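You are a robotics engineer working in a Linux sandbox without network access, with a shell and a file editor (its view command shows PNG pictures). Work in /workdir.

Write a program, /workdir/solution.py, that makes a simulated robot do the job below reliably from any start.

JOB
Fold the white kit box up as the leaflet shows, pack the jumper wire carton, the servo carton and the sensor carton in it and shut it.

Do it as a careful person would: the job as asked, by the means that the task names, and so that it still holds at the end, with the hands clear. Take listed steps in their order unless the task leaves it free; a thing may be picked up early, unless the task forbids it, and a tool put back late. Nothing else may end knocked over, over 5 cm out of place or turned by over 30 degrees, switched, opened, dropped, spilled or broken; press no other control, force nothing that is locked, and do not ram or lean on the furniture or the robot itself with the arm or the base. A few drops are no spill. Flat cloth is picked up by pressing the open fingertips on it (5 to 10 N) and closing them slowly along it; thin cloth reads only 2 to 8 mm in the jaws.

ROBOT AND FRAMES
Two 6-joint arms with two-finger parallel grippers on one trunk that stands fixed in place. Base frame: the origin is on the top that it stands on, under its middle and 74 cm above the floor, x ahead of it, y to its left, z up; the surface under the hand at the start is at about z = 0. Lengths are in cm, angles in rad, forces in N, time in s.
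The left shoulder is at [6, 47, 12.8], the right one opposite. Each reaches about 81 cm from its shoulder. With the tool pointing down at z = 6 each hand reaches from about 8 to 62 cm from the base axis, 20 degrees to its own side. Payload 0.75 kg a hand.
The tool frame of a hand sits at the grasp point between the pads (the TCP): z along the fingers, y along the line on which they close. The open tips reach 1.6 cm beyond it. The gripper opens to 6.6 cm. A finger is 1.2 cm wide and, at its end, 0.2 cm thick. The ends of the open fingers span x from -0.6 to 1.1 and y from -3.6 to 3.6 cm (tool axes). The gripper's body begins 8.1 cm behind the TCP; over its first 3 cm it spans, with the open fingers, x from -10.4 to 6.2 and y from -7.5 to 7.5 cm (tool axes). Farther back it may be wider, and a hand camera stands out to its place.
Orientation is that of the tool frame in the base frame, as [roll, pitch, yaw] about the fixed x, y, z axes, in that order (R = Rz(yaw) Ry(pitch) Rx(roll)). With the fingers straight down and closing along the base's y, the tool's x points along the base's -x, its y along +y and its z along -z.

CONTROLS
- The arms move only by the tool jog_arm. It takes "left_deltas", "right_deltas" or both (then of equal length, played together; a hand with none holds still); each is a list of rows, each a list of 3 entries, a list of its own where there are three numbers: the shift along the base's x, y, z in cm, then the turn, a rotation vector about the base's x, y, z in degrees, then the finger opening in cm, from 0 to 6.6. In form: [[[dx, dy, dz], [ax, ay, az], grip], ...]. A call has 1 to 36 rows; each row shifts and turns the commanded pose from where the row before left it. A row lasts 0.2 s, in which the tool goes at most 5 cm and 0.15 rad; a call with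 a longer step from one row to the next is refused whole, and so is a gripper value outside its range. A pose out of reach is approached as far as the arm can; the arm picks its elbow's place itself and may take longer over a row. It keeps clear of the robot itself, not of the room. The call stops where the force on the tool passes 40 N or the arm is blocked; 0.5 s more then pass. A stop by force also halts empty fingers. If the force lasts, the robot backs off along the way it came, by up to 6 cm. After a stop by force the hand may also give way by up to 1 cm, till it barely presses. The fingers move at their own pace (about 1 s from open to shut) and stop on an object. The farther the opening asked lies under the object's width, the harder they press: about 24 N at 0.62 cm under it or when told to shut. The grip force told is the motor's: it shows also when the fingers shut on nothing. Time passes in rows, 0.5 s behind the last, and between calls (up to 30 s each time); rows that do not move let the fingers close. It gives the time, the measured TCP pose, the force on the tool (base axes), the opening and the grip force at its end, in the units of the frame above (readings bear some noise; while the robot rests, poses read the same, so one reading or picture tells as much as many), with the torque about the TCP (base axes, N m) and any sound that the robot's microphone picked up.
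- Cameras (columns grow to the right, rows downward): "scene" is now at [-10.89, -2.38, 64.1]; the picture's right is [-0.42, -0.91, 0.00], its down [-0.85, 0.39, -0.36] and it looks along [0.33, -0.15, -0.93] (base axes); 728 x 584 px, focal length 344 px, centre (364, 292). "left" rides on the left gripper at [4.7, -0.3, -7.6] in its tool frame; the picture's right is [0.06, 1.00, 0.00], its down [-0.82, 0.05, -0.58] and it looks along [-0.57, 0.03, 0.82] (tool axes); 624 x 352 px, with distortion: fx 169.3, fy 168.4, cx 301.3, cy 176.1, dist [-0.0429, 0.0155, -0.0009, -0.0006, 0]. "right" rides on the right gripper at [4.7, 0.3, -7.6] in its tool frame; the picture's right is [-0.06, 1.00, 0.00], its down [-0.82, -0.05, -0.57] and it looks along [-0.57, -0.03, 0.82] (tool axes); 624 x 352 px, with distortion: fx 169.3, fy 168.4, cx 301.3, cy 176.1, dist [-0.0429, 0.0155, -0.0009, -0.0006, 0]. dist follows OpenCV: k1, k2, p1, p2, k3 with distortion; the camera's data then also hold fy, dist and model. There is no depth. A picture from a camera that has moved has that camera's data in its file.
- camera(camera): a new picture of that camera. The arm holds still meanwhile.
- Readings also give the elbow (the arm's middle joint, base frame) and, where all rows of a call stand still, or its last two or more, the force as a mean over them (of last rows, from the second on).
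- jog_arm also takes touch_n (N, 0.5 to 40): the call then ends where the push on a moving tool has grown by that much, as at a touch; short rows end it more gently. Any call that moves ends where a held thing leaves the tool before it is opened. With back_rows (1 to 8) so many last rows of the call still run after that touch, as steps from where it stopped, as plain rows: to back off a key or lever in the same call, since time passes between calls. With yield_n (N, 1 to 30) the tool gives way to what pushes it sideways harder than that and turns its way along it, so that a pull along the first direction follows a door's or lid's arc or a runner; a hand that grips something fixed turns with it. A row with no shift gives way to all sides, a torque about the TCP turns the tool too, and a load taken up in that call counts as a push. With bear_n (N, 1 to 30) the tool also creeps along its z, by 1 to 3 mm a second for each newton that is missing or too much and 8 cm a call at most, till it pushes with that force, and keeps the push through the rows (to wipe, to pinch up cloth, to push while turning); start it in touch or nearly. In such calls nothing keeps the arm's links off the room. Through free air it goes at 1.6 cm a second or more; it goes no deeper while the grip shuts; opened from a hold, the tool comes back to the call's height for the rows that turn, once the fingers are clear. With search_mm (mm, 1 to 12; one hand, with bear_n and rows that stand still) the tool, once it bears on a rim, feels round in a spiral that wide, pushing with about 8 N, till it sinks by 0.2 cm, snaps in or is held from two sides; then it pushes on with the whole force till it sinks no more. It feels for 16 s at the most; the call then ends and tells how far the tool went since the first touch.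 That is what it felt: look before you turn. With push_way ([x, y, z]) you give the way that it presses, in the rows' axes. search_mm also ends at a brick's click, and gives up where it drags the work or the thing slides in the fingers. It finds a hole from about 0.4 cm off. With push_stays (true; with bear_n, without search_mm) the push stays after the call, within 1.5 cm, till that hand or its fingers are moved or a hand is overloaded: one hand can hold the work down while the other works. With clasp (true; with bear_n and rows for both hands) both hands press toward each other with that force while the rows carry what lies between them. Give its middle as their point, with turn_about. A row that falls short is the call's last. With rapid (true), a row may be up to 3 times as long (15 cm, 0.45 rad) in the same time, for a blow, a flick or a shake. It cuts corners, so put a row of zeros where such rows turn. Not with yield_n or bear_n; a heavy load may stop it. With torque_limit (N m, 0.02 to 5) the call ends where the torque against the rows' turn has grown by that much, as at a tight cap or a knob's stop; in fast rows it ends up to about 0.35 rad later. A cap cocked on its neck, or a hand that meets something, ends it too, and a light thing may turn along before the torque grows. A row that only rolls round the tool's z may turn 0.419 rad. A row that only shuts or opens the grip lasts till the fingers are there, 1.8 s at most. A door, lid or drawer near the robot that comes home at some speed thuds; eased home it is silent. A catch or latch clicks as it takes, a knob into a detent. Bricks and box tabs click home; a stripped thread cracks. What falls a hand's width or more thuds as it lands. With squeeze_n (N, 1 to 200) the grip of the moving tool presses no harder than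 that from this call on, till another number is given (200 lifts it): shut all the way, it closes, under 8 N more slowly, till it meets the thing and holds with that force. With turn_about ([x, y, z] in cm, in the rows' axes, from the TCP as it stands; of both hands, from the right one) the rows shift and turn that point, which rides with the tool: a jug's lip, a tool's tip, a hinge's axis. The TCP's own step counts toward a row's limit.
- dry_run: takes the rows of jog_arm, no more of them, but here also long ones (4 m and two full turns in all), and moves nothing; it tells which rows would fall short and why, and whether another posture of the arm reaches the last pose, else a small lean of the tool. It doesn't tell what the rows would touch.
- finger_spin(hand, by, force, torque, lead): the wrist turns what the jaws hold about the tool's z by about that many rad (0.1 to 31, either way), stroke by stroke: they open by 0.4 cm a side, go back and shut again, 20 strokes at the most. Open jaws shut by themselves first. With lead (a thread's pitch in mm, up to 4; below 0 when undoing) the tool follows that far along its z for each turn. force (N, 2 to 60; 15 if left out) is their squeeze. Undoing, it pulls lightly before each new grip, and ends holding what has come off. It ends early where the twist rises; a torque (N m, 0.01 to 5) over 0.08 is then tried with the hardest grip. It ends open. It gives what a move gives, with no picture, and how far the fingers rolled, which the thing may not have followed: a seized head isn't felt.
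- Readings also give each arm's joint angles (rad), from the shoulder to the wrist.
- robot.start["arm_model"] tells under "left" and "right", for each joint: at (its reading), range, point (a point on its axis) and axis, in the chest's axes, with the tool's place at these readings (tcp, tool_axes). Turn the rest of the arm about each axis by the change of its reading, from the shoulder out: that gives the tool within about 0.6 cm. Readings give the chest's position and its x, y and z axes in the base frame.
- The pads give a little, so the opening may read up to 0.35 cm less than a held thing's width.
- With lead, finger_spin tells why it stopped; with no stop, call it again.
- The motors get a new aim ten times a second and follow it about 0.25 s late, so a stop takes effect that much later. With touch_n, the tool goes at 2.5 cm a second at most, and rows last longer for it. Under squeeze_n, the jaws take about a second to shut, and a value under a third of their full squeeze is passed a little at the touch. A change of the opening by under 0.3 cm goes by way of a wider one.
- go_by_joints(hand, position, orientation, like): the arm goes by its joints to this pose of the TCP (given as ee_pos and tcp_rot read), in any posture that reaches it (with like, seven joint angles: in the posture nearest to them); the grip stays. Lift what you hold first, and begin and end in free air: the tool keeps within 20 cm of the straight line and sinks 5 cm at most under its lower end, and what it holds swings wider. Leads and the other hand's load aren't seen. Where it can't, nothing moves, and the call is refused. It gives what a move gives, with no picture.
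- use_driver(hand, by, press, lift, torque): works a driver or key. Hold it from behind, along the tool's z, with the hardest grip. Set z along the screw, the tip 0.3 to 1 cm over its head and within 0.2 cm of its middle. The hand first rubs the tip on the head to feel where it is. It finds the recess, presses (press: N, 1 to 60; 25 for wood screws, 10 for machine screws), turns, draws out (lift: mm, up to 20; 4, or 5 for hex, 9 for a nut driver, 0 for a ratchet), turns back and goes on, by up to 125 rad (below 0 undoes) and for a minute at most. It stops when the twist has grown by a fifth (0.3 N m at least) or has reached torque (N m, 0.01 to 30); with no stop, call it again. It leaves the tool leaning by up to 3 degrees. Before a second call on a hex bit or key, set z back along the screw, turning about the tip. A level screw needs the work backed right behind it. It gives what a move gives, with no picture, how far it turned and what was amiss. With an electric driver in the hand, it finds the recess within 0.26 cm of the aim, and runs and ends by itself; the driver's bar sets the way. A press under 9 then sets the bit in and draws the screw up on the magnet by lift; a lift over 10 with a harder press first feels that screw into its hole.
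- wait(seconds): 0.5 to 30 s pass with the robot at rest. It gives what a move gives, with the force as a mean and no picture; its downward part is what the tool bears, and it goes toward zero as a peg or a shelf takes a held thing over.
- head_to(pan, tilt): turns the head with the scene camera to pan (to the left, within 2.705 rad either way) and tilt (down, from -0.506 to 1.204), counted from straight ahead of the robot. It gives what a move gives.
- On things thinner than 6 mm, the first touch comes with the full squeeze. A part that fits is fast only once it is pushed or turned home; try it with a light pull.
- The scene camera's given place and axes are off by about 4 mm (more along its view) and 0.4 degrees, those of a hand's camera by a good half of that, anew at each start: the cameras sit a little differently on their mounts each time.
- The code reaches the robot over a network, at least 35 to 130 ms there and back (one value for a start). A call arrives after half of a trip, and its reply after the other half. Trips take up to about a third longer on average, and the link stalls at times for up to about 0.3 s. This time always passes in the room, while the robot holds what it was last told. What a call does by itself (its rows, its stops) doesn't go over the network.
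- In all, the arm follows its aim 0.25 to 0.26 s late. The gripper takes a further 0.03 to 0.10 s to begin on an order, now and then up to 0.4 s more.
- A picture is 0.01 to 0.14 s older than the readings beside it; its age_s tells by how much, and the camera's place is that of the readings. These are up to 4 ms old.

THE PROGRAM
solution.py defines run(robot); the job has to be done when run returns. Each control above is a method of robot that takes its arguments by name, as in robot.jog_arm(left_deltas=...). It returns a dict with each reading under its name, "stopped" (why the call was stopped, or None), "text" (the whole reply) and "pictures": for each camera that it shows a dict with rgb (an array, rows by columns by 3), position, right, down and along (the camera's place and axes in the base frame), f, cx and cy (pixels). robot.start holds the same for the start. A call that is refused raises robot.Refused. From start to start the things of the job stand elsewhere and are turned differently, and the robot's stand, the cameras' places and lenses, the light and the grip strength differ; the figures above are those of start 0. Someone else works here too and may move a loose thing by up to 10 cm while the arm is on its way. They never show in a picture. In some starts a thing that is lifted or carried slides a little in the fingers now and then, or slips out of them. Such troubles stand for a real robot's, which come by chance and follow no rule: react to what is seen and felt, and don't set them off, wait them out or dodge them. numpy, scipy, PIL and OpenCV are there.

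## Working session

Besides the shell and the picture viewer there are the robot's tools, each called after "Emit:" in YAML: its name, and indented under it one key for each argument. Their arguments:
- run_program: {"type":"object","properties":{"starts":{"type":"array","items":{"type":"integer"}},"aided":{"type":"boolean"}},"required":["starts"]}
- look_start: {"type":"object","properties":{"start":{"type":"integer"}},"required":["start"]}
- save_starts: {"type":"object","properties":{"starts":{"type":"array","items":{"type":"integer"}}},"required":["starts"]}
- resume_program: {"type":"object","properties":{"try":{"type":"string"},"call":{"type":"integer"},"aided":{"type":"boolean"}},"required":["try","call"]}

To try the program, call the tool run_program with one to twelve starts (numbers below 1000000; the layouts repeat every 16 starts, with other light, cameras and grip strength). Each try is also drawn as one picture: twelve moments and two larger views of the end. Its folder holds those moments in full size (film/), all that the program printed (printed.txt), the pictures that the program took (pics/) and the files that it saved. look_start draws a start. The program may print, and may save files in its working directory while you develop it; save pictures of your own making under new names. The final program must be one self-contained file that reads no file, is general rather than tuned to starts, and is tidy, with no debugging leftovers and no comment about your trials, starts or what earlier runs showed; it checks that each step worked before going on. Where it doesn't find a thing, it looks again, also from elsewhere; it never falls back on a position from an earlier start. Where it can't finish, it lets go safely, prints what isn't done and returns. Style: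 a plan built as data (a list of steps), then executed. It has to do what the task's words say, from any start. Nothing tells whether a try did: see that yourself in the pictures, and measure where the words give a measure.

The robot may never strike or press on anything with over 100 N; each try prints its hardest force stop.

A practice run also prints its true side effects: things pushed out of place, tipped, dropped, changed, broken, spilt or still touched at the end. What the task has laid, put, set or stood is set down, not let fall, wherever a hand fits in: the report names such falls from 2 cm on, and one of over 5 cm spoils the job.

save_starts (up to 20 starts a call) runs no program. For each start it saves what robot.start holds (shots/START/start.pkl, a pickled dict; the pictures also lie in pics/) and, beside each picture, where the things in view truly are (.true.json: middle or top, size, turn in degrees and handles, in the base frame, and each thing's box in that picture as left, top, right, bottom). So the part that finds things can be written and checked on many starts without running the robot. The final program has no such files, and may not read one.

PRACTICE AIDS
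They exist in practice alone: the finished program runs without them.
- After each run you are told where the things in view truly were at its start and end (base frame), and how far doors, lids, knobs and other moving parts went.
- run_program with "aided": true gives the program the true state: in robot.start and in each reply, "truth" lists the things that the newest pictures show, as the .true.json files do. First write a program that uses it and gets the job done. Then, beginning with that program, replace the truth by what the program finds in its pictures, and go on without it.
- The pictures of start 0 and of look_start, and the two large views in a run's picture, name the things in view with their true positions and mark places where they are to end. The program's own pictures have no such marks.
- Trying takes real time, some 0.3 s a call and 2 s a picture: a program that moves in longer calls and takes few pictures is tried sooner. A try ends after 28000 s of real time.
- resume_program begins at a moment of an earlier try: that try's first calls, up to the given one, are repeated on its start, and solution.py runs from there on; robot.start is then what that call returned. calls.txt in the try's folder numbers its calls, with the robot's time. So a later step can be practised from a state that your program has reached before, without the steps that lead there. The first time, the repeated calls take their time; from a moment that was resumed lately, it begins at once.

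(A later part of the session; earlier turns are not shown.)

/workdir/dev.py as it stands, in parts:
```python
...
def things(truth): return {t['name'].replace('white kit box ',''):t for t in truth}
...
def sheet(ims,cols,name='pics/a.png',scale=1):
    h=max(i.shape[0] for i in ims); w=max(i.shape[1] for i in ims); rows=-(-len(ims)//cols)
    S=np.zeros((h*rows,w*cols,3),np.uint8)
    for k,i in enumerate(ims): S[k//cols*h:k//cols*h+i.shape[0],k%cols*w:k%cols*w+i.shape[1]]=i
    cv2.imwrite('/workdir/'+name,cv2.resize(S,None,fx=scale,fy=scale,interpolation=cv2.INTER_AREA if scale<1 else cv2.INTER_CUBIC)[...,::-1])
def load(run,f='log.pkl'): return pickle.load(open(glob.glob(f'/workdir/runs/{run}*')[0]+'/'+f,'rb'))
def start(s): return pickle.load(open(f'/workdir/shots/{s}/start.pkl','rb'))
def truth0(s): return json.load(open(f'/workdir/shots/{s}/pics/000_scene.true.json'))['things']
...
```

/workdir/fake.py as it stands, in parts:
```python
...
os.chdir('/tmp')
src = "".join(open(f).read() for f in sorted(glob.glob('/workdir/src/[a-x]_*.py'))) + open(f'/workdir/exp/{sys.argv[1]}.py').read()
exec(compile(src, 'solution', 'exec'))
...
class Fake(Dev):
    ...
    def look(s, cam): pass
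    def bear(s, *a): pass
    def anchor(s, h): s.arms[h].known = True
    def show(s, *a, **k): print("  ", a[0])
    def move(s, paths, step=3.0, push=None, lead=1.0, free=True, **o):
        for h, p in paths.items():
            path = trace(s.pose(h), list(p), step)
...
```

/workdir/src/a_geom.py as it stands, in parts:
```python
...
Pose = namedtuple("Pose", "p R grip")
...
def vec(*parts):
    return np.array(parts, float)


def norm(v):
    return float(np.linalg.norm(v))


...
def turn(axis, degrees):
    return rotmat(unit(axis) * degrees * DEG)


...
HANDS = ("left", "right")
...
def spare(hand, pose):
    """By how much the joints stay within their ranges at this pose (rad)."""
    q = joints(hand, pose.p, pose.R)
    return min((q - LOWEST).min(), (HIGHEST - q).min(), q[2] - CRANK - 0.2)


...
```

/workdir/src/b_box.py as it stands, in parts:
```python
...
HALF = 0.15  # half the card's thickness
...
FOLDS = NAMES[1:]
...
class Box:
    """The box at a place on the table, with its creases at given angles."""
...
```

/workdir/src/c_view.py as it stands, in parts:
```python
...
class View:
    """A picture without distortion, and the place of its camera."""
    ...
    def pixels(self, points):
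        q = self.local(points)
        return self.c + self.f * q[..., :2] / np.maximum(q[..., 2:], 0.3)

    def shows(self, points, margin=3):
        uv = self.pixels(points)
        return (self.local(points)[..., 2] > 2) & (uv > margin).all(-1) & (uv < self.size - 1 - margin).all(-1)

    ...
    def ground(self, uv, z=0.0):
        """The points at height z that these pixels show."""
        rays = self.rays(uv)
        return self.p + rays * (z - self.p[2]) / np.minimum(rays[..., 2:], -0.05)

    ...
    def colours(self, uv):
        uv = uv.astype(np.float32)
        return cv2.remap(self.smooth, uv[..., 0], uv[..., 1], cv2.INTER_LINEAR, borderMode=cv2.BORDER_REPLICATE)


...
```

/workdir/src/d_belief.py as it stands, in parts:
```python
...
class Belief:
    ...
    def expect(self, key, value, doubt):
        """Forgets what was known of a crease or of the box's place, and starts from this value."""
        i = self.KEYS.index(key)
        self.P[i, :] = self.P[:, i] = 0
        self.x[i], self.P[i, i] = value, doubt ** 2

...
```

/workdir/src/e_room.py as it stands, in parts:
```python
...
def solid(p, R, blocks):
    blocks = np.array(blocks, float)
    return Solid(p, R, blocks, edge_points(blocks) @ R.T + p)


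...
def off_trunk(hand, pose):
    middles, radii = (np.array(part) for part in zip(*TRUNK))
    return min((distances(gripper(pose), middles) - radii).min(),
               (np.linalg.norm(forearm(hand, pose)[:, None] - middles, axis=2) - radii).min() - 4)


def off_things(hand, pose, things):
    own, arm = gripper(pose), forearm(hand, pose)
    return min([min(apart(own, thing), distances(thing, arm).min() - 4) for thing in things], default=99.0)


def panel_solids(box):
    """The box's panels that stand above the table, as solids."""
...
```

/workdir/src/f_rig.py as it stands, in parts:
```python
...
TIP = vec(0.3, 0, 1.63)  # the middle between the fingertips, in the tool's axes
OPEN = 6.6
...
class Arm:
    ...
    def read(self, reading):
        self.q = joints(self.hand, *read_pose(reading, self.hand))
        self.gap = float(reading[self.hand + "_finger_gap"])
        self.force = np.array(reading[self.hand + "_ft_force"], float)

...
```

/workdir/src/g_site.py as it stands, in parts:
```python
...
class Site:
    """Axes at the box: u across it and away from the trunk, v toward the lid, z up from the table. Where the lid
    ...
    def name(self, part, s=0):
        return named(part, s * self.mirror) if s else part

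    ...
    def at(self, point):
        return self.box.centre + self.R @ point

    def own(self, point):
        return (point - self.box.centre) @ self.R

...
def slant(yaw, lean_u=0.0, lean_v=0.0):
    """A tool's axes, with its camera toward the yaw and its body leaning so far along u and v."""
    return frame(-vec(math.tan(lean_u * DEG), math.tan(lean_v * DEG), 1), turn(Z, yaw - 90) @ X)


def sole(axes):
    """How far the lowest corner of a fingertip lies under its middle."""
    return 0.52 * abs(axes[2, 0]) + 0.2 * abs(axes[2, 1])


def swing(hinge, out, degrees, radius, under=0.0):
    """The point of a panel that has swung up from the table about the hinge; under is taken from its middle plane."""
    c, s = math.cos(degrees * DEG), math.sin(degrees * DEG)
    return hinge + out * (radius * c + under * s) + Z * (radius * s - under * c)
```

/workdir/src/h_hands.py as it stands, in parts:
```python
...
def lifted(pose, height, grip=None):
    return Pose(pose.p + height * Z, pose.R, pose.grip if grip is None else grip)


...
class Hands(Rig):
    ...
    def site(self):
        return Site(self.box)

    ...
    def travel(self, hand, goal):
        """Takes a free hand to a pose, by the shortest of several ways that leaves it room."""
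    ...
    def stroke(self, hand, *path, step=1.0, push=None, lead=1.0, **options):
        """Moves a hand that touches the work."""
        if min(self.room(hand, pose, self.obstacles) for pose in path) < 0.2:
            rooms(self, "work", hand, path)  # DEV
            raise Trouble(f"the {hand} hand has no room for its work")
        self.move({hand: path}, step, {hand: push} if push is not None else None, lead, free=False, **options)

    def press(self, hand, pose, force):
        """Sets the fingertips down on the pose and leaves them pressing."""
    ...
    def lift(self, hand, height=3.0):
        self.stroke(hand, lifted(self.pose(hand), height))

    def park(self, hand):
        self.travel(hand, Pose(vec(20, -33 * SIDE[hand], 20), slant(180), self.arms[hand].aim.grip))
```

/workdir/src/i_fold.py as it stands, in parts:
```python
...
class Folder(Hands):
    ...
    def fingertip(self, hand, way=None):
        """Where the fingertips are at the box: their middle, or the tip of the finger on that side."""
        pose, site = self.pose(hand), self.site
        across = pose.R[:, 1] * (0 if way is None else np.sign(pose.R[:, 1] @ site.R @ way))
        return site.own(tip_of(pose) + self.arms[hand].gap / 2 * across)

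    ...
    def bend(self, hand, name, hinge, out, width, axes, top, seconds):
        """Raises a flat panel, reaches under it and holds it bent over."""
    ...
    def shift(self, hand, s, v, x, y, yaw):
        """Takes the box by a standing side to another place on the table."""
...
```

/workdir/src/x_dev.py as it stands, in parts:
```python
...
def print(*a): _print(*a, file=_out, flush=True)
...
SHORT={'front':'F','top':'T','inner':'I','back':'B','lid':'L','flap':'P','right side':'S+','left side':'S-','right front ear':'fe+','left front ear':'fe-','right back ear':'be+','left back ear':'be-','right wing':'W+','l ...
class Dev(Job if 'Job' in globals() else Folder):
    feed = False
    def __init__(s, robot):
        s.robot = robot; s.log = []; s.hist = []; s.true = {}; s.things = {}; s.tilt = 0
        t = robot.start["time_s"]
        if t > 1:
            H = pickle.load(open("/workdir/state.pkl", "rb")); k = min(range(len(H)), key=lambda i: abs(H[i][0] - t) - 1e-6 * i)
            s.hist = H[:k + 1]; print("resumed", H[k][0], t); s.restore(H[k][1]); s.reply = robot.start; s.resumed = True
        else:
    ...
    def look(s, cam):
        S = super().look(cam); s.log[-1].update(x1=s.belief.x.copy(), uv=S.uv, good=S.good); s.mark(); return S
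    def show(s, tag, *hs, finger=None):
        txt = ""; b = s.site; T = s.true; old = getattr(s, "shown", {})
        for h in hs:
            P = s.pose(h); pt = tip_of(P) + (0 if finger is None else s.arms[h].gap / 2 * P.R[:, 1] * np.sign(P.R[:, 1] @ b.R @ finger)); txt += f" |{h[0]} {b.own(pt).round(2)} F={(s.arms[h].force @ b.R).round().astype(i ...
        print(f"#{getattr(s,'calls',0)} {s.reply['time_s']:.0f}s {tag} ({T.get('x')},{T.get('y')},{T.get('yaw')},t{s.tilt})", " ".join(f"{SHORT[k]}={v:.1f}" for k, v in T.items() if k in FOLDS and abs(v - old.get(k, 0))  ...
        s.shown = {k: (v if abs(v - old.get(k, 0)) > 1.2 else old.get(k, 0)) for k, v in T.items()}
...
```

View /workdir/runs/056_start13/film.png

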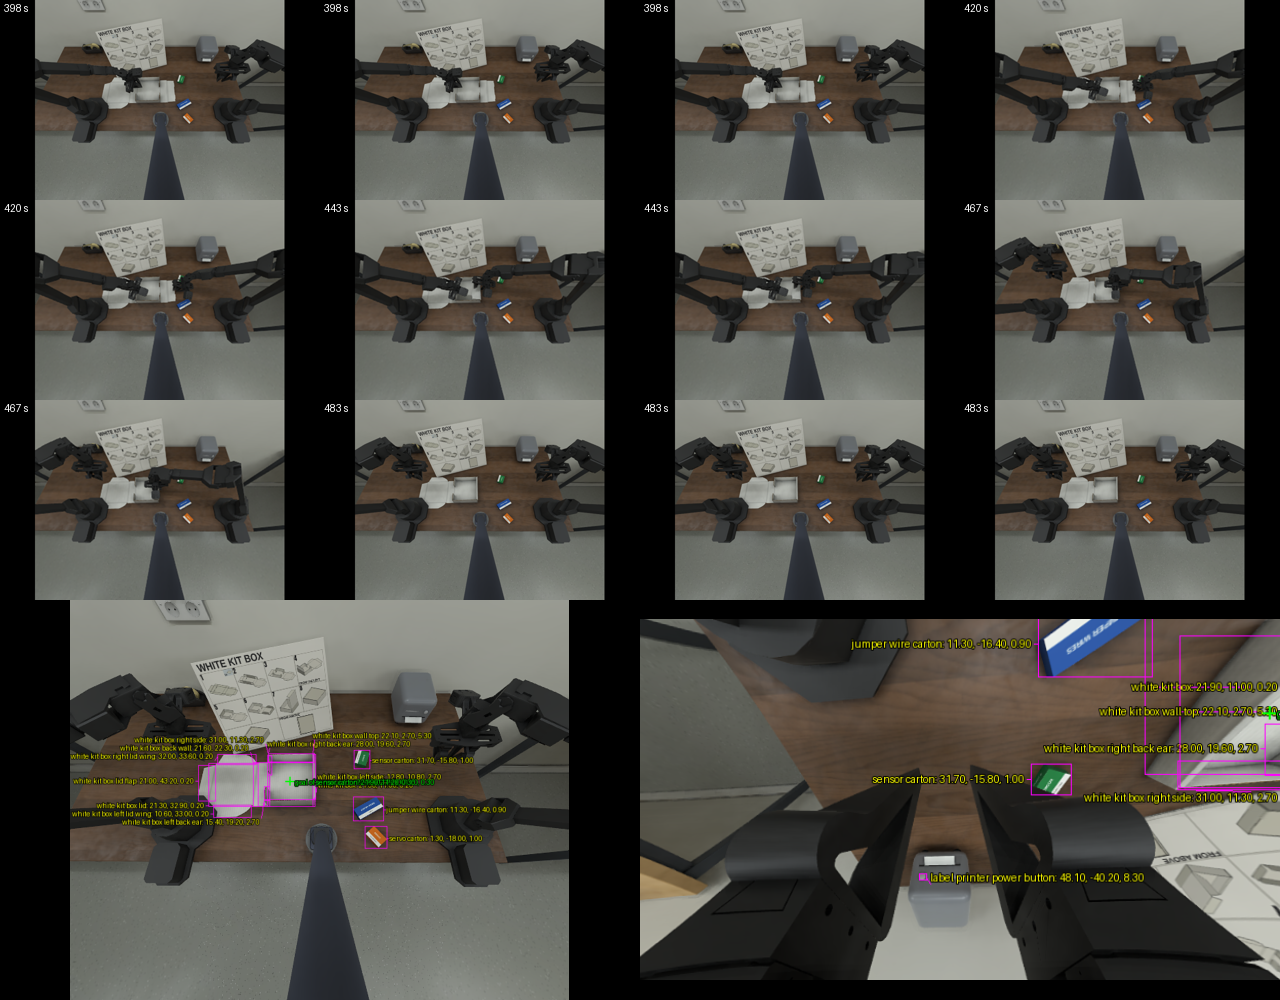

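```bash
cd /workdir; ls pics; cat runs/056_start13/out.txt | cut -c1-200 | tail -25; python3 - <<'E'
from dev import *
L=load('056'); print(L[-1]['true']); 
for k,t in L[-1]['things'].items(): print(k,{a:b for a,b in t.items() if a not in('box','name')})
T=things(truth0(0))
for k,t in T.items():
    if 'lid' in k or 'back wall' in k: print(k,t)
E
```

```text
a.png
b.png
leaf.png
ortho.npy
sheet0.png
sheet1.png
sheet2.png
sheet3.png
   hold room 1.2 [0.   4.   0.49]
#126 413s pressed [-0.08 -0.53 -0.15] 0.07 0.06 (21.9,8.9,2.0,t0)   |r [ -0.25 -19.46  -0.01] F=[ -7 -31   8] g=6.6 |l [-0.14  4.18  0.35] F=[-1  6 17] g=0.0
#127 416s arc (21.9,8.9,2.0,t0) I=-1.6 T=8.0  |r [ -0.44 -11.78   7.84] F=[ -6 -15  -3] g=6.6
#129 420s ajar (21.9,8.9,2.0,t0)  
#130 426s over (21.9,8.9,2.0,t0) fe+=93.5 I=9.8 F=90.6 T=65.7 fe-=93.5  |r [-0.03 -4.69  6.44] F=[ -4 -17   4] g=3.0
#133 434s off (21.9,8.9,2.0,t0) fe+=90.6 I=0.2 F=38.7 T=31.2 fe-=91.0 
#136 437s [39. 31.  0.  4. 25.] (21.9,8.9,2.0,t0) F=42.6  |r [ -0.25 -14.25   7.47] F=[ -6 -11  -1] g=4.4
#137 440s [70 55 12  4 25] (21.9,8.9,2.0,t0) I=1.6 F=85.4 T=40.4  |r [-0.17 -7.23  8.17] F=[ -6 -14  -1] g=4.4
#138 442s [86. 80. 15.  4. 25.] (21.9,8.9,2.0,t0) I=9.1 F=90.5 T=75.6 S-=88.4  |r [-0.08 -4.45  5.74] F=[ -6 -16   4] g=5.0
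#139 444s [86. 95. 25.  4. 25.] (21.9,8.9,2.0,t0) T=95.6 S-=90.0  |r [ 0.   -4.8   4.27] F=[2 5 8] g=4.7
   ! 445.5 ['stopped in row 3 (right hand): the held thing left the tool; the commanded pose is now the measured one']
#141 446s [86. 95. 48.  3. 17.] (21.9,8.8,2.0,t0) I=27.7 T=97.9 fe-=89.8  |r [-0.08 -5.68  3.41] F=[-4 -7  0] g=3.4
   ! 447.5 ['stopped in row 3 (right hand): the held thing left the tool; the commanded pose is now the measured one']
#143 449s [86. 92. 62.  3.  6.] (21.9,8.8,2.0,t0) I=35.5  |r [-0.17 -6.24  3.41] F=[ -6 -13   1] g=2.8
#148 460s low (21.9,9.0,2.0,t0)   |r [-0.08 -7.03  2.15] F=[ -6 -18   2] g=4.2
#149 461s shut (21.9,9.1,2.0,t0) I=68.9 F=88.9 T=92.3  |r [-0.04 -8.11  2.06] F=[ 6 20  2] g=2.0
#150 463s rock -4 (21.9,9.3,2.0,t1) I=105.9 T=70.0  |r [ 0.02 -8.43  2.1 ] F=[ 7 14  2] g=1.1
#151 464s rock -12 (21.9,9.6,2.0,t8) I=107.9 L=-3.0  |r [ 0.06 -8.64  2.11] F=[ 6 13  3] g=1.0
#152 466s rock -3 (21.9,9.8,2.0,t0) L=-0.3  |r [ 0.   -8.56  2.08] F=[ -5 -18   3] g=0.9
#153 467s rock 7 (21.9,10.2,2.0,t0) I=106.0 F=90.4 T=74.2  |r [-0.1  -8.61  2.06] F=[ -6 -20   0] g=0.9
#154 469s rock -12 (21.9,10.6,2.0,t11) L=-4.8  |r [ 0.03 -8.76  2.  ] F=[ 6 14  3] g=0.9
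   ! 470.4 ['heard: click, click']
#155 470s rock 7 (21.9,11.0,2.0,t0) I=100.3 T=80.1 L=0.0  |r [-0.08 -8.67  2.04] F=[ -7 -22   0] g=0.9
#156 472s open (21.9,11.0,2.0,t0) I=99.0 
#162 483s done (21.9,11.0,2.0,t0)  
{'x': 21.9, 'y': 11.0, 'yaw': 2.0, 'right side': 90.1, 'right front ear': 89.6, 'inner': 99.0, 'right back ear': 88.8, 'front': 89.5, 'top': 80.1, 'back': 0.0, 'right wing': -0.1, 'left side': 90.1, 'lid': -0.0, 'left wing': 0.3, 'flap': 0.7, 'left back ear': 88.8, 'left front ear': 89.6}
jumper wire carton {'centre': [11.3, -16.4, 0.9], 'size': [9.6, 4.2, 1.8], 'yaw': -61.0, 'tilt': 0, 'foot_top_z': [0.0, 1.8]}
inside {'top': [21.9, 11.2, 0.3], 'size': [15.6, 13.6], 'yaw': 2.0}
servo carton {'centre': [1.3, -18.0, 1.0], 'size': [5.8, 4.0, 2.0], 'yaw': -139.0, 'tilt': 0, 'foot_top_z': [0.0, 2.0]}
sensor carton {'centre': [31.7, -15.8, 1.0], 'size': [6.2, 4.4, 2.0], 'yaw': 161.0, 'tilt': 0, 'foot_top_z': [0.0, 2.0]}
box leaflet {'centre': [49.5, 17.8, 13.3], 'size': [42.0, 19.3, 26.5], 'yaw': -72.0, 'tilt': 0, 'foot_top_z': [0.0, 26.5]}
label printer power button {'centre': [48.1, -40.2, 8.3], 'handles': [[47.9, -40.2, 8.3]], 'moves': 'slides', 'axis': [1.0, -0.03, 0.0], 'now': -0.0, 'shut_open': [0.0, 0.2]}
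back wall {'name': 'white kit box back wall', 'centre': [14.9, 16.9, 0.2], 'moves': 'turns', 'axis': [0.92, 0.4, 0.0], 'pivot': [15.9, 14.5, 0.2], 'now': -0.0, 'shut_open': [90.0, 0.0], 'box': [174, 297, 258, 381]}
```

View /workdir/pics/leaf.png

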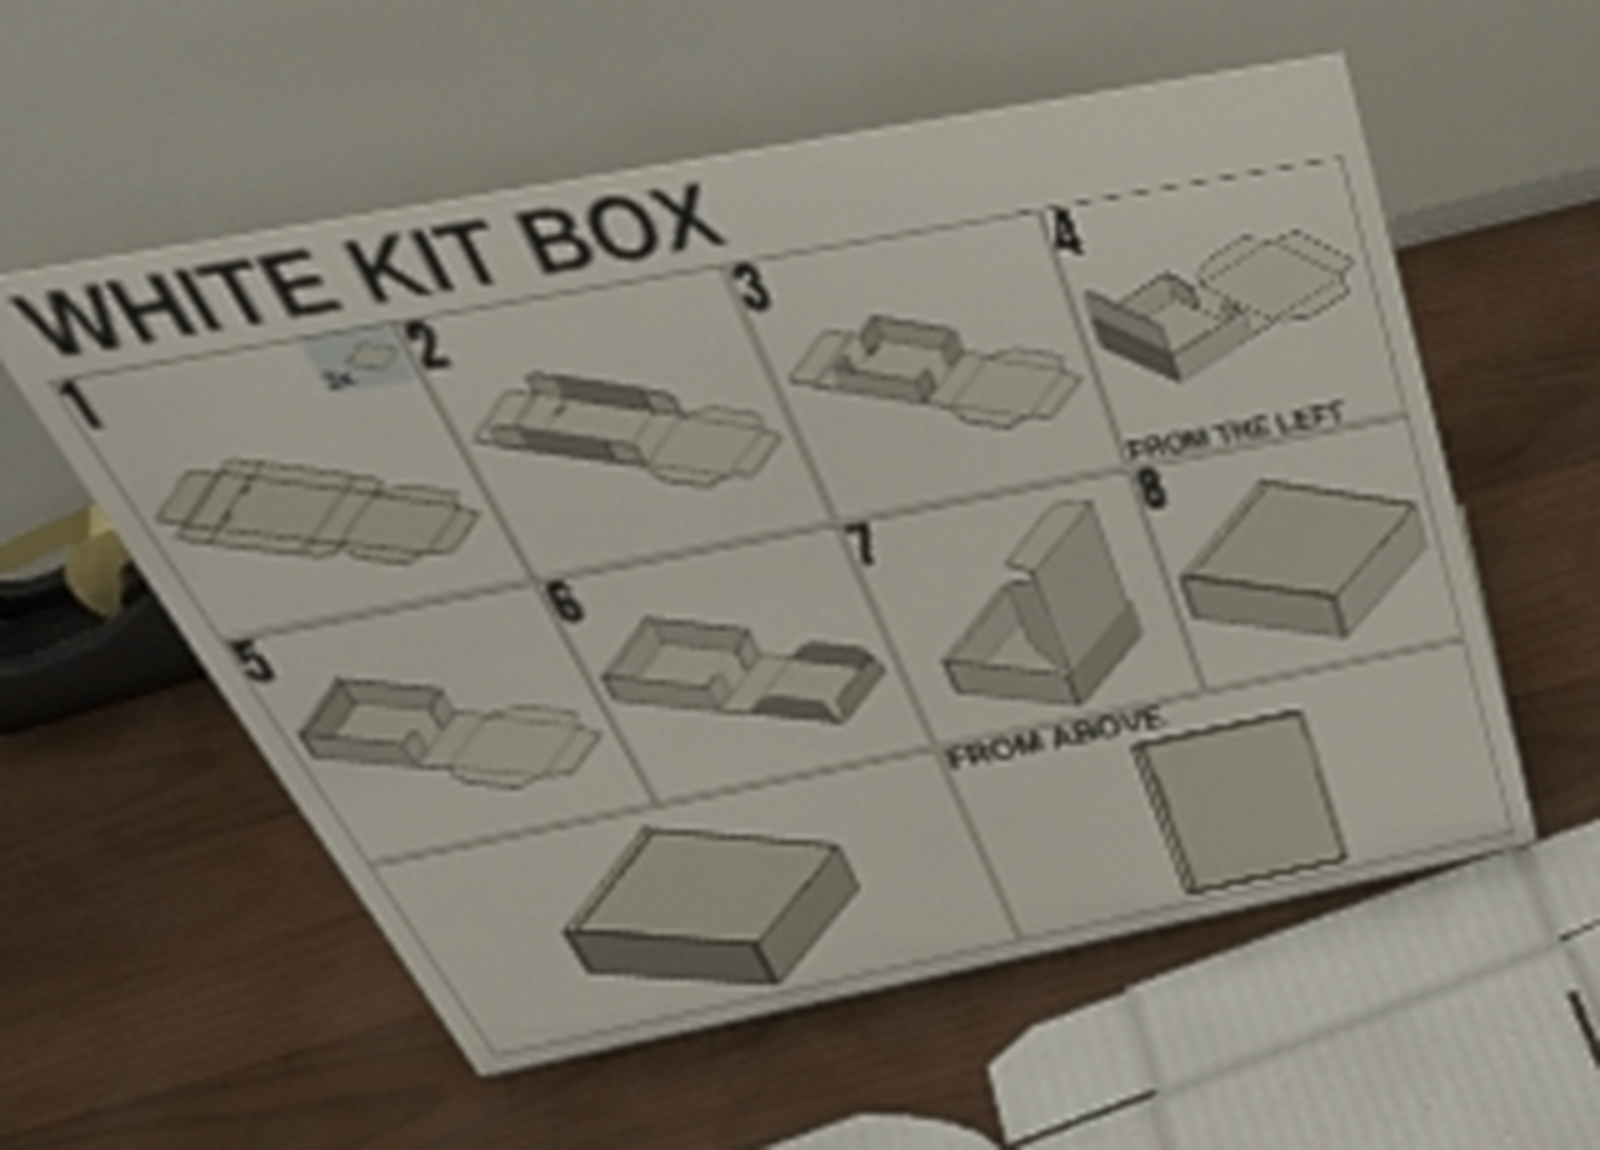

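```bash
cd /workdir; python3 - <<'E'
from dev import *
ims=[]
for s in range(16):
    S=start(s); T=things(truth0(s))
    for h in HANDS:
        v=View(S['pictures'][h])
        for k,t in T.items():
            if 'carton' in k:
                c=np.array(t['centre'])
                if v.shows(c,35) and norm(c-v.p)<36:
                    u=v.pixels(c).astype(int); ims.append((norm(c-v.p),cv2.resize(v.rgb[max(0,u[1]-35):u[1]+35,max(0,u[0]-45):u[0]+45],None,fx=3,fy=3,interpolation=cv2.INTER_CUBIC)))
ims.sort(key=lambda a:a[0]); print(len(ims))
sheet([i for _,i in ims[:15]],5)
E
```

```text
8
```

View /workdir/pics/a.png

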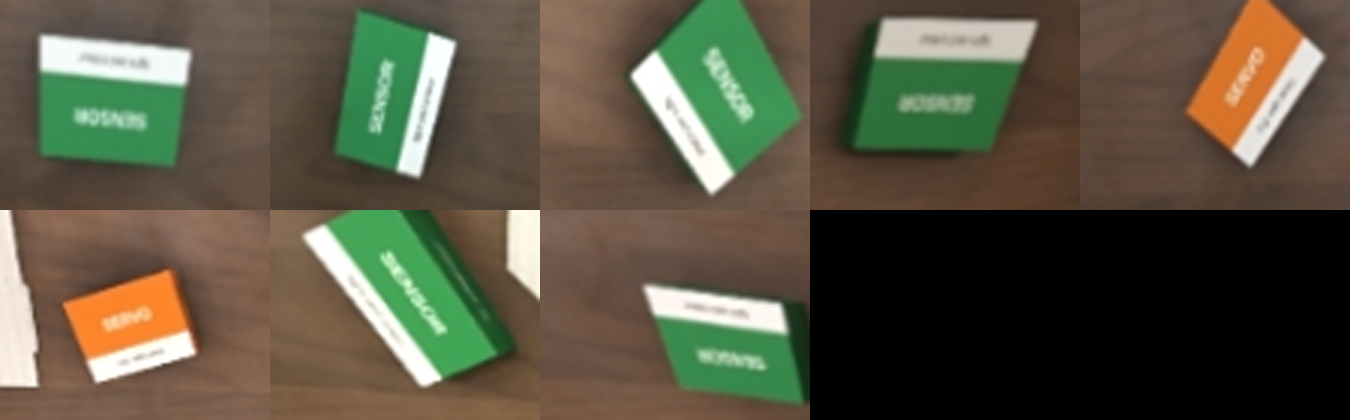

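```bash
cd /workdir
cat > src/cb_cartons.py <<'E'

# ---------------------------------------------------------------- the cartons

Carton = namedtuple("Carton", "size coloured")
Lying = namedtuple("Lying", "p yaw")
CARTONS = {
    "jumper wire carton": Carton(vec(9.6, 4.2, 1.8), lambda r, g, b: (b > 1.55 * r + 4) & (b > 1.15 * g)),
    "servo carton": Carton(vec(5.8, 4.0, 2.0), lambda r, g, b: (r > 1.5 * g) & (r > 3.3 * b + 15)),
    "sensor carton": Carton(vec(6.2, 4.4, 2.0), lambda r, g, b: (g > 1.4 * r + 4) & (g > 1.2 * b)),
}
STRIPE = 0.29  # the share of a carton's width that is white


def find_carton(view, name, base=0.0):
    """Where the carton lies whose coloured top shows whole, or None."""
    size, coloured = CARTONS[name]
    top, best = base + size[2], (0.9, None)
    count, blobs, stats, _ = cv2.connectedComponentsWithStats(coloured(*view.smooth.transpose(2, 0, 1)).astype(np.uint8))
    for k in np.flatnonzero(stats[1:, cv2.CC_STAT_AREA] > 40) + 1:
        rows, columns = np.nonzero(blobs == k)
        light = view.smooth[rows, columns].max(1)
        uv = np.c_[columns, rows][light > 0.76 * np.percentile(light, 70)]
        points = view.ground(uv.astype(float), top)
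        middle, (length, width), yaw = cv2.minAreaRect(points[:, :2].astype(np.float32))
        if width > length:
            length, width, yaw = width, length, yaw + 90
        middle, across = vec(*middle, top), turn(Z, yaw) @ Y
        grain = norm(middle - view.p) / view.f
        beside = middle + np.outer((1, -1), across * size[1] / 2)[:, None] + np.outer((-0.4, 0.4), np.cross(Z, across) * size[0])
        white = view.colours(view.pixels(beside)).min(2).mean(1)
        miss = abs(length + grain - size[0]) + abs(width + grain - (1 - STRIPE) * size[1])
        if miss < best[0]:
            best = (miss, Lying(middle + across * np.sign(white[0] - white[1]) * STRIPE * size[1] / 2 - size[2] * Z, yaw))
            find_carton.dbg = (length + grain - size[0], width + grain - (1 - STRIPE) * size[1])  # DEV
    return best[1]
E
cat > t_cart.py <<'E'
from dev import *
for s in range(16):
    L=pickle.load(open(glob.glob(f'runs/04[12]_start{s}/log.pkl')[0],'rb')); T=things(truth0(s)); T.update(L[-1]['things'])
    pics=[('S',L[-1]['pic'])]+[(h[0],start(s)['pictures'][h]) for h in HANDS]
    for tag,p in pics:
        v=View(p); txt=''
        for n in CARTONS:
            f=find_carton(v,n); t=T.get(n)
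            if f is None:
                if tag=='S': txt+=f' {n[:4]} NONE {t and t["centre"]}|'
                continue
            txt+=f' {n[:4]} {(f.p-t["centre"])[:2].round(1)} {(f.yaw-t["yaw"]+90)%180-90:.0f} d{np.round(find_carton.dbg,1)}|' if t else f' {n} ?? {f}'
        if txt: print(s,tag,txt)
E
python3 t_cart.py
```

```text
Traceback (most recent call last):
  File "/workdir/t_cart.py", line 7, in <module>
    for n in CARTONS:
             ^^^^^^^
NameError: name 'CARTONS' is not defined
```

```bash
cd /workdir/src; mv a_geom.py 10_geom.py; mv b_box.py 15_box.py; mv c_view.py 20_view.py; mv cb_cartons.py 22_cartons.py; mv d_belief.py 25_belief.py; mv e_room.py 30_room.py; mv f_rig.py 40_rig.py; mv g_site.py 45_site.py; mv h_hands.py 50_hands.py; mv i_fold.py 60_fold.py; cd ..; sed -i 's/\[a-w\]_\*/[0-9][0-9]_*/' mk dev.py; sed -i "s#sorted(glob.glob('/workdir/src/\[a-x\]_\*.py'))#sorted(glob.glob('/workdir/src/[0-9x]*.py'))#" fake.py; python3 t_cart.py
```

```text
0 S  jump [ 0.5 -0.4] 0 d[ 0.1 -0. ]| serv [ 0.5 -0.4] 0 d[ 0.2 -0.1]| sens [ 0.5 -0.4] 0 d[0.2 0.1]|
1 S  jump [-0.3 -0.4] -0 d[-0.1  0.1]| serv [-0.4 -0.3] 0 d[-0.2 -0.4]| sens [-0.3 -0.2] -0 d[0.  0.1]|
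2 S  jump [0.2 0.2] 0 d[ 0. -0.]| serv [0.1 0.2] 1 d[ 0.3 -0.1]| sens [0.2 0.1] 0 d[0.1 0.1]|
2 r  serv [-1.1  1. ] 2 d[ 0.1 -0.1]|
3 S  jump [0.4 1.1] -1 d[-0.   0.1]| serv [0.4 1.3] -1 d[-0.2 -0.2]| sens [0.6 0.9] -0 d[0.1 0.2]|
3 r  sens [-0.2 -1.1] -1 d[0.  0.2]|
4 S  jump [ 0.3 -0.1] -0 d[ 0. -0.]| serv [ 0.3 -0.1] -0 d[ 0.1 -0.2]| sens [ 0.3 -0. ] 0 d[0. 0.]|
4 l  serv [1. 1.] -3 d[-0.4 -0.1]|
4 r  serv [0.8 2. ] -4 d[0.3 0.1]|
5 S  jump [ 0.2 -0.4] 0 d[0.  0.1]| serv [-0.1 -0.4] 0 d[-0.1 -0.2]| sens [ 0.2 -0.3] 0 d[0.1 0.1]|
6 S  jump [-0.6  0.2] -0 d[0.2 0.1]| serv [-0.5  0.2] -0 d[ 0.2 -0. ]| sens [-0.5  0.4] -0 d[0.2 0.2]|
6 l  sens [-0.8  0.9] 0 d[0.2 0.2]|
6 r  serv [0.3 0.7] -4 d[-0.2 -0.4]| sens [0.8 0.2] -4 d[0.1 0.1]|
7 S  jump [-0.2 -0.3] -0 d[0.1 0. ]| serv [-0.5 -0.3] -0 d[ 0.2 -0.2]| sens [-0.1 -0.3] -0 d[0.2 0.1]|
7 l  serv [0.1 2.9] -2 d[-0.3 -0.4]|
7 r  serv [-0.8  1.8] 1 d[ 0.  -0.2]|
8 S  jump [-0.4  0.9] 1 d[-0.1  0.2]| serv [0.  0.7] 0 d[ 0.1 -0.2]| sens [-0.5  0.9] 1 d[0.2 0.2]|
8 r  sens [0.2 1.3] -1 d[0.4 0.2]|
9 S  jump [-0.3 -0.6] -1 d[0.2 0.1]| serv [-0.3 -1. ] 1 d[ 0.2 -0.1]| sens [ 0.3 -0.8] -1 d[0.3 0.1]|
9 l  sens [1.  2.5] 2 d[-0.4 -0. ]|
9 r  sens [-0.8 -1.1] 1 d[-0.  0.]|
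10 S  jump [ 0.5 -0.3] -0 d[0. 0.]| serv [ 0.1 -0.3] -0 d[-0.1 -0.2]| sens [ 0.1 -0.3] -0 d[0.1 0.1]|
10 l  sens [-0.5  1.3] 1 d[0.3 0.2]|
10 r  sens [-2.6 -2.6] -0 d[-0.3  0.2]|
11 S  jump [-0.2 -0.2] 1 d[0.1 0.1]| serv [-0.3 -0.3] 1 d[-0.2 -0.4]| sens [-0.2 -0.1] -0 d[0.1 0.1]|
11 l  serv [-0.4  0.1] 0 d[-0.  -0.4]|
11 r  serv [ 1.1 -1.1] -4 d[-0.1  0. ]|
12 S  jump [-0.3 -0.2] 0 d[0.1 0.1]| serv [-0.4 -0.3] 0 d[-0.2 -0.1]| sens [-0.2 -0.3] 0 d[0.1 0.2]|
12 l  serv [ 0.3 -0.2] 2 d[ 0.2 -0.1]|
12 r  serv [-0.5  0.8] 1 d[ 0.1 -0.2]|
13 S  jump [-0.3 -0.4] 0 d[0. 0.]| serv [-0.1 -0.4] -2 d[-0.  -0.3]| sens [-0.6 -0.4] -0 d[0.2 0.2]|
13 l  sens [-0.   1.8] -4 d[0.1 0.1]|
13 r  sens [-0.5 -0.7] 0 d[-0.1  0.1]|
14 S  jump [-0.2 -0.1] 0 d[0.  0.1]| serv [-0.3 -0.5] 1 d[ 0.  -0.2]| sens [-0.1 -0.2] -0 d[0.1 0.1]|
15 S  jump [-0.2 -0.2] -0 d[0.  0.1]| serv [ 0.  -0.1] -0 d[ 0.1 -0.2]| sens [-0.  -0.2] -1 d[0.1 0.1]|
```

```bash
cd /workdir; sed -i '/find_carton.dbg/d' src/22_cartons.py; cat > src/70_pack.py <<'E'

# ---------------------------------------------------------------- packing

PLACES = {"jumper wire carton": (-3.3, 1.2), "servo carton": (3.2, 4.5), "sensor carton": (3.2, -2.0)}
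CARRY = 8.0  # how high a carton is lifted


def grasp(lying, flip, lean, grip):
    """The pose that has the fingers on a carton's long sides."""
    axes = turn(Z, lying.yaw + flip) @ slant(0, lean)
    return Pose(lying.p + 0.7 * Z - axes @ TIP, axes, grip)


def carton_solid(name, lying):
    size = CARTONS[name].size
    return solid(lying.p, turn(Z, lying.yaw), [[-size / 2 * (1, 1, 0), size / 2 * (1, 1, 2)]])


class Packer(Folder):
    """The moves that bring the cartons into the box."""

    def place_of(self, name):
        return Lying(self.site.at(vec(*PLACES[name], 2 * HALF)), self.box.yaw + 90)

    def ways_to_carry(self, name, source, goal):
        """Hand, grasp and turn for taking a carton from one place to another, with the room that they leave."""
        width, things = CARTONS[name].size[1], self.obstacles + panel_solids(self.box)
        for lean, hand, flip, end in itertools.product((0, 15, -15, 28, -28), HANDS, (0, 180), (0, 180)):
            poses = [grasp(source, flip, lean, OPEN), grasp(goal, end, lean, width + 1)]
            poses += [lifted(pose, CARRY) for pose in poses]
            room = min(min(1 + 10 * spare(hand, pose), off_trunk(hand, pose)) for pose in poses)
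            if room > 0.5:
                yield min(room, 3, *(1.5 + off_things(hand, pose, things) for pose in poses)) - abs(lean) / 40, hand, flip, end, lean

    def spot(self, camera, name, base=0.0):
        return find_carton(self.look(camera).view, name, base)

    def pack(self, name):
        width = CARTONS[name].size[1]
        lying = self.spot("scene", name)
        room, hand, flip, end, lean = max(self.ways_to_carry(name, lying, self.place_of(name)))
        print("  way", room, hand, flip, end, lean, lying)  # DEV
        self.travel(hand, lifted(grasp(lying, flip, lean, OPEN), 6))
        near = self.spot(hand, name)
        print("  near", near, self.things[name]["centre"], self.things[name]["yaw"])  # DEV
        lying = near._replace(yaw=lying.yaw + (near.yaw - lying.yaw + 90) % 180 - 90)
        self.stroke(hand, *[lifted(grasp(lying, flip, lean, OPEN), z) for z in (3, 0)], *[grasp(lying, flip, lean, 0)] * 4, step=1.5)
        self.show("gripped", hand)
        self.load = name
        self.stroke(hand, lifted(grasp(lying, flip, lean, 0), CARRY), step=2)
        self.travel(hand, lifted(grasp(self.place_of(name), end, lean, 0), CARRY))
        self.look(hand); self.show("above", hand)
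        goal = self.place_of(name)
        self.stroke(hand, *[lifted(grasp(goal, end, lean, 0), z) for z in (5, 0, 0)], step=1.5, push=-2 * Z)
        self.show("down", hand)
        self.load = None
        self.stroke(hand, *[grasp(goal, end, lean, width + 1)] * 3, lifted(grasp(goal, end, lean, width + 1), CARRY), step=2)
        there = self.spot(hand, name, 2 * HALF)
        print("  there", there and self.site.own(there.p), self.site.own(vec(*self.things[name]["centre"])), self.things[name]["yaw"])  # DEV
        self.park(hand)
E
sed -i "s/Job if 'Job' in globals() else Folder/[c for c in list(globals().values()) if isinstance(c, type) and issubclass(c, Rig)][-1]/" src/x_dev.py
cat > exp/e19.py <<'E'
def experiment(A):
    S = A.site; F, L = S.front, S.back
    for n in CARTONS: A.pack(n)
    A.look("scene"); A.show("PACKED")
    A.shift(F, 1, 0, 24, -6, 0); A.park(F); A.look("scene"); A.show("SHIFT")
E
cp runs/056_start13/state.pkl state.pkl; ./mk e19; python3 - <<'E'
from dev import *
def print2(*a): print(*a)
class P(Packer):
    def __init__(s): pass
    box=Box(21.9,11,2,{**dict.fromkeys([n for n in FOLDS if 'side' in n or 'ear' in n or n in('front','top','inner')],90)})
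p=P(); T=things(truth0(13))
for n in CARTONS:
    t=T[n]; print(n,sorted(p.ways_to_carry(n,Lying(vec(*t['centre'][:2],0),t['yaw']),p.place_of(n)))[::-1][:4])
E
```

```text
jumper wire carton [(np.float64(1.5249999999999988), 'right', 180, 180, 15), (np.float64(1.5249999999999988), 'right', 0, 180, 15), (np.float64(1.524999999999998), 'right', 180, 0, -15), (np.float64(1.524999999999998), 'right', 0, 0, -15)]
servo carton [(np.float64(1.4000000000000015), 'right', 180, 180, 28), (np.float64(1.4000000000000015), 'right', 0, 180, 28), (np.float64(1.3999999999999997), 'right', 180, 0, -28), (np.float64(1.3999999999999997), 'right', 0, 0, -28)]
sensor carton [(np.float64(1.525000000000003), 'right', 180, 0, -15), (np.float64(1.525000000000003), 'right', 0, 0, -15), (np.float64(1.5250000000000021), 'right', 180, 180, 15), (np.float64(1.5250000000000021), 'right', 0, 180, 15)]
```

Emit:
resume_program:
  try: "056_start13"
  call: 162
  aided: true

```text
start 13: the program ran to its end; ended at 568 s after 35 calls; force stops 0; side effects: none; picture: runs/057_start13/film.png
truly, at the start (base frame, cm): white kit box middle [18.2, 14.4, 0.2], turned -1.0 degrees; jumper wire carton middle [11.3, -16.4, 0.9], turned -61.0 degrees; white kit box inside top [18.2, 14.6, 0.3], turned -1.0 degrees; servo carton middle [1.3, -18.0, 1.0], turned -139.0 degrees; sensor carton middle [31.7, -15.8, 1.0], turned 161.0 degrees; box leaflet middle [48.7, 17.8, 13.3], turned -70.0 degrees; white kit box right side middle [29.9, 14.3, 0.2], turned to 0.0 degrees (shut 90.0, open 0.0); white kit box right front ear middle [29.8, 3.0, 0.2], turned to -0.0 degrees (shut 90.0, open 0.0); white kit box inner wall middle [18.0, -2.5, 0.2], turned to -0.0 degrees (shut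 90.0, open 0.0); white kit box right back ear middle [30.1, 25.5, 0.2], turned to 0.0 degrees (shut 90.0, open 0.0); white kit box front wall middle [18.1, 3.2, 0.2], turned to -0.0 degrees (shut 90.0, open 0.0); white kit box wall top middle [18.0, 0.3, 0.2], turned to -0.0 degrees (shut 90.0, open 0.0); white kit box back wall middle [18.4, 25.7, 0.2], turned to -0.0 degrees (shut 90.0, open 0.0); label printer power button middle [48.1, -40.2, 8.3], slid to -0.0 (shut 0.0, open 0.2); white kit box right lid wing middle [29.2, 36.6, 0.2], turned to 0.0 degrees (shut 90.0, open 0.0); white kit box left side middle [6.5, 14.6, 0.2], turned to 0.0 degrees (shut 90.0, open 0.0)
truly, at the end (base frame, cm): white kit box middle [21.9, 11.0, 0.2], turned 2.0 degrees; jumper wire carton middle [18.1, 12.3, 1.2], turned 91.0 degrees; white kit box inside top [21.9, 11.2, 0.3], turned 2.0 degrees; servo carton middle [24.4, 15.5, 1.3], turned 91.0 degrees; sensor carton middle [24.7, 8.4, 1.3], turned 92.0 degrees; white kit box lid middle [21.3, 32.9, 0.2], turned to -0.0 degrees (shut 90.0, open 0.0); white kit box left lid wing middle [10.6, 33.0, 0.2], turned to 0.3 degrees (shut 90.0, open 0.0); white kit box lid flap middle [21.0, 43.2, 0.2], turned to 0.7 degrees (shut 90.0, open 0.0); white kit box left back ear middle [15.4, 19.2, 2.7], turned to 88.8 degrees (shut 90.0, open 0.0); white kit box back wall middle [21.6, 22.3, 0.2], turned to 0.0 degrees (shut 90.0, open 0.0); white kit box right lid wing middle [32.0, 33.6, 0.2], turned to -0.1 degrees (shut 90.0, open 0.0); white kit box right back ear middle [28.0, 19.6, 2.7], turned to 88.8 degrees (shut 90.0, open 0.0); white kit box left side middle [12.8, 10.8, 2.7], turned to 90.1 degrees (shut 90.0, open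 0.0); white kit box right side middle [31.0, 11.3, 2.7], turned to 90.1 degrees (shut 90.0, open 0.0); label printer power button middle [48.1, -40.2, 8.3], slid to -0.0 (shut 0.0, open 0.2); white kit box wall top middle [22.1, 2.7, 5.3], turned to 80.1 degrees (shut 90.0, open 0.0)
truly, parts that move: white kit box right side turns from 90 (shut) to 0 (open) degrees: 0 at the start, 0 to 90.1 on the way, 90.1 at the end; white kit box right front ear turns from 90 (shut) to 0 (open) degrees: -0 at the start, -0 to 93.5 on the way, 89.6 at the end; white kit box inner wall turns from 90 (shut) to 0 (open) degrees: -0 at the start, -1.6 to 108.1 on the way, 99 at the end; white kit box right back ear turns from 90 (shut) to 0 (open) degrees: 0 at the start, 0 to 89.4 on the way, 88.8 at the end; white kit box front wall turns from 90 (shut) to 0 (open) degrees: -0 at the start, -0 to 90.6 on the way, 89.5 at the end; white kit box wall top turns from 90 (shut) to 0 (open) degrees: -0 at the start, -0.1 to 97.9 on the way, 80.1 at the end; white kit box back wall turns from 90 (shut) to 0 (open) degrees: -0 at the start, -0.9 to 0.4 on the way, 0 at the end; label printer power button slides from 0 (shut) to 2 (open) mm: -0 at the start, -0 to -0 on the way, -0 at the end
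```

```bash
cd /workdir; ./last
```

```text
== /workdir/runs/057_start13
resumed 483.1 483.2
  way 1.5159904672726583 right 180 0 -15 Lying(p=array([ 11.43, -16.34,   0.  ]), yaw=119.83723068237305)
  near Lying(p=array([ 11.61, -16.55,   0.  ]), yaw=119.54379844665527) [11.3, -16.4, 0.9] -61.0
#166 492s gripped (21.9,11.0,2.0,t0)   |r [-11.3  -27.23   0.51] F=[-1  0  7] g=4.0
#170 503s above (21.9,11.0,2.0,t0)   |r [-3.29  1.04  9.14] F=[ -9 -25  -5] g=4.0
#171 506s down (21.9,11.0,2.0,t0)   |r [-3.27  0.91  0.86] F=[1 4 4] g=4.0
  there [-3.62  0.92  0.3 ] [-3.8   1.53  1.2 ] 91.0
  way 1.388614350036127 right 180 0 -28 Lying(p=array([  1.58, -18.14,   0.  ]), yaw=41.722137451171875)
  near Lying(p=array([  1.88, -18.23,   0.  ]), yaw=40.547115325927734) [1.3, -18.0, 1.0] -139.0
#178 522s gripped (21.9,11.0,2.0,t0)   |r [-21.03 -28.74   0.55] F=[0 2 5] g=3.8
#181 529s above (21.9,11.0,2.0,t0)   |r [3.3  4.39 9.23] F=[-10 -22  -2] g=3.8
#182 532s down (21.9,11.0,2.0,t0)   |r [3.15 4.27 0.72] F=[-1 -6  4] g=3.8
  there [2.82 3.96 0.3 ] [2.6  4.49 1.3 ] 91.0
  way 1.513568674790318 right 180 180 15 Lying(p=array([ 31.8 , -15.65,   0.  ]), yaw=161.31983947753906)
  near Lying(p=array([ 31.71, -15.46,   0.  ]), yaw=161.71771240234375) [31.7, -15.8, 1.0] 161.0
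#189 551s gripped (21.9,11.0,2.0,t0)   |r [  8.57 -26.81   0.45] F=[-4 -4  6] g=4.2
#192 557s above (21.9,11.0,2.0,t0)   |r [ 3.24 -2.1   9.08] F=[-10 -24  -5] g=4.2
#193 560s down (21.9,11.0,2.0,t0)   |r [ 3.12 -2.19  0.79] F=[3 6 5] g=4.2
  there [ 3.11 -2.53  0.3 ] [ 2.65 -2.62  1.3 ] 92.0
#197 567s PACKED (21.9,11.0,2.0,t0)  
   room goal hands 7.8 trunk 19.9 spare -0.20
Traceback (most recent call last):
  File "solution.py", line 1255, in run
    try: experiment(A)
  File "solution.py", line 1268, in experiment
    A.shift(F, 1, 0, 24, -6, 0); A.park(F); A.look("scene"); A.show("SHIFT")
  File "solution.py", line 1056, in shift
    self.travel(hand, lifted(pose(self.site, 2.6), 4))
  File "solution.py", line 883, in travel
    raise Trouble(f"the {hand} hand has no room where it has to go")
<run_path>.Trouble: the right hand has no room where it has to go
```

```bash
cd /workdir
cat > src/75_lid.py <<'E'

# ---------------------------------------------------------------- the lid

class Shutter(Packer):
    """The moves that fold and shut the lid."""

    def tow(self, x, y, yaw):
        """Takes the box by its locked front to another place on the table."""
        def pose(site, grip):
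            return site.pose(vec(0, -8.3, 2.8), slant(0), grip)

        hand, goal = self.site.front, Site(Box(x, y, yaw))
        self.travel(hand, lifted(pose(self.site, 3), 4))
        self.look(hand)
        self.stroke(hand, pose(self.site, 3), *[pose(self.site, 0)] * 4); self.show("pinched", hand)
        self.stroke(hand, pose(goal, 0), *[pose(goal, 3)] * 3, lifted(pose(goal, 3), 4))

    def fold_wing(self, s, top=160):
        site = self.site
        axes = slant(-90, -10 * s, -32)
        self.press(site.front, site.pose(vec(-5 * s, 22.5, 2 * HALF + sole(axes)), axes), 18)
        hinge = vec(8.7 * s, self.fingertip(site.front)[1], HALF)
        self.bend(site.back, site.name("wing", s), hinge, s * X, 4.05, lambda lean: slant(90, s * lean, 0.6 * (lean - 7)), top, 25)
        self.park(site.back)
        self.lift(site.front, 8)

    def fold_flap(self, top=168):
        site = self.site
        axes = slant(-90, 0, -32)
        self.press(site.front, site.pose(vec(0, 18.5, 2 * HALF + sole(axes)), axes), 18)
        hinge = vec(self.fingertip(site.front)[0], 30.04, HALF)
        self.bend(site.back, "flap", hinge, Y, 4.22, lambda lean: slant(0, 0, lean), top, 25)
        self.lift(site.back, 5)
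        self.lift(site.front, 8)
E
cat > exp/e20.py <<'E'
def experiment(A):
    S = A.site; F, L = S.front, S.back
    A.tow(22, -7, 0); A.park(F); A.look("scene"); A.show("SHIFT")
    for s in (1, -1): A.fold_wing(s)
    A.fold_flap(); A.park(F); A.park(L); A.look("scene"); A.show("FLAP")
E
cp runs/057_start13/state.pkl state.pkl; ./mk e20; cat >> fake.py <<'E'
E
python3 - <<'E'
import re
s=open('/workdir/fake.py').read()
s=s.replace("    def bear(s, *a): pass","    def bear(s, *a): pass\n    def tow(s, x, y, yaw):\n        Dev.tow(s, x, y, yaw); s.belief.x[:3] = x, y, yaw\n    def bend(s, hand, name, *a):\n        s.belief.expect(name, 95, 1); Dev.bend(s, hand, name, *a)")
open('/workdir/fake.py','w').write(s)
E
python3 fake.py e20 057 2>&1 | tail -30
```

```text
   pinched
   SHIFT
   pressed [ 0.55 -0.   -0.14] -0.1 -0.1 -0.1 -0.1
   arc
   over 159.8
   off
   pressed [-0.55  0.01 -0.13] -0.1 -0.1 -0.1 -0.1
   arc
   over 159.8
   off
   pressed [-0.01  0.56 -0.14] -0.1 -0.1 -0.1 -0.1
   arc
   room work hands 8.8 trunk 26.4 spare -0.12
Traceback (most recent call last):
  File "/workdir/fake.py", line 27, in <module>
    t0 = time.time(); experiment(A); print("ok %.1f s" % (time.time() - t0))
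                      ~~~~~~~~~~^^^
  File "solution", line 1302, in experiment
  File "solution", line 1202, in fold_flap
  File "/workdir/fake.py", line 17, in bend
    s.belief.expect(name, 95, 1); Dev.bend(s, hand, name, *a)
                                  ~~~~~~~~^^^^^^^^^^^^^^^^^^^
  File "solution", line 1000, in bend
  File "solution", line 913, in stroke
Trouble: the left hand has no room for its work
```

```bash
cd /workdir; python3 - <<'E'
from dev import *
for x,y in ((22,-7),(22,-12),(28,-7),(28,-12)):
  S=Site(Box(x,y,0))
  for yaw in (0,180):
    print(x,y,yaw,[ (lu,round(min(spare('left',S.pose(swing(vec(0,30.04,.15),Y,a,r,.1),slant(yaw,lu,26),3,Y)) for a,r in ((40,5.7),(4,5.2),(60,3.3),(168,3.3))),2)) for lu in (0,15,25,-15,-25)])
E
```

```text
22 -7 0 [(0, np.float64(-0.13)), (15, np.float64(-0.12)), (25, np.float64(-0.07)), (-15, np.float64(0.05)), (-25, np.float64(0.0))]
22 -7 180 [(0, np.float64(0.36)), (15, np.float64(0.57)), (25, np.float64(0.67)), (-15, np.float64(0.08)), (-25, np.float64(-0.01))]
22 -12 0 [(0, np.float64(0.03)), (15, np.float64(0.01)), (25, np.float64(0.04)), (-15, np.float64(0.05)), (-25, np.float64(0.08))]
22 -12 180 [(0, np.float64(0.34)), (15, np.float64(0.64)), (25, np.float64(0.76)), (-15, np.float64(0.06)), (-25, np.float64(0.07))]
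28 -7 0 [(0, np.float64(-0.09)), (15, np.float64(-0.14)), (25, np.float64(-0.07)), (-15, np.float64(-0.03)), (-25, np.float64(-0.07))]
28 -7 180 [(0, np.float64(0.46)), (15, np.float64(0.76)), (25, np.float64(0.88)), (-15, np.float64(0.14)), (-25, np.float64(-0.05))]
28 -12 0 [(0, np.float64(-0.09)), (15, np.float64(-0.02)), (25, np.float64(0.03)), (-15, np.float64(-0.03)), (-25, np.float64(-0.06))]
28 -12 180 [(0, np.float64(0.44)), (15, np.float64(0.74)), (25, np.float64(0.81)), (-15, np.float64(0.14)), (-25, np.float64(-0.06))]
```

```bash
cd /workdir; sed -i 's/lambda lean: slant(0, 0, lean), top, 25/lambda lean: slant(180, 0, lean), top, 25/' src/75_lid.py; ./mk e20; python3 fake.py e20 057 2>&1 | tail -4
```

```text
   over 167.9
   off
   FLAP
ok 2.1 s
```

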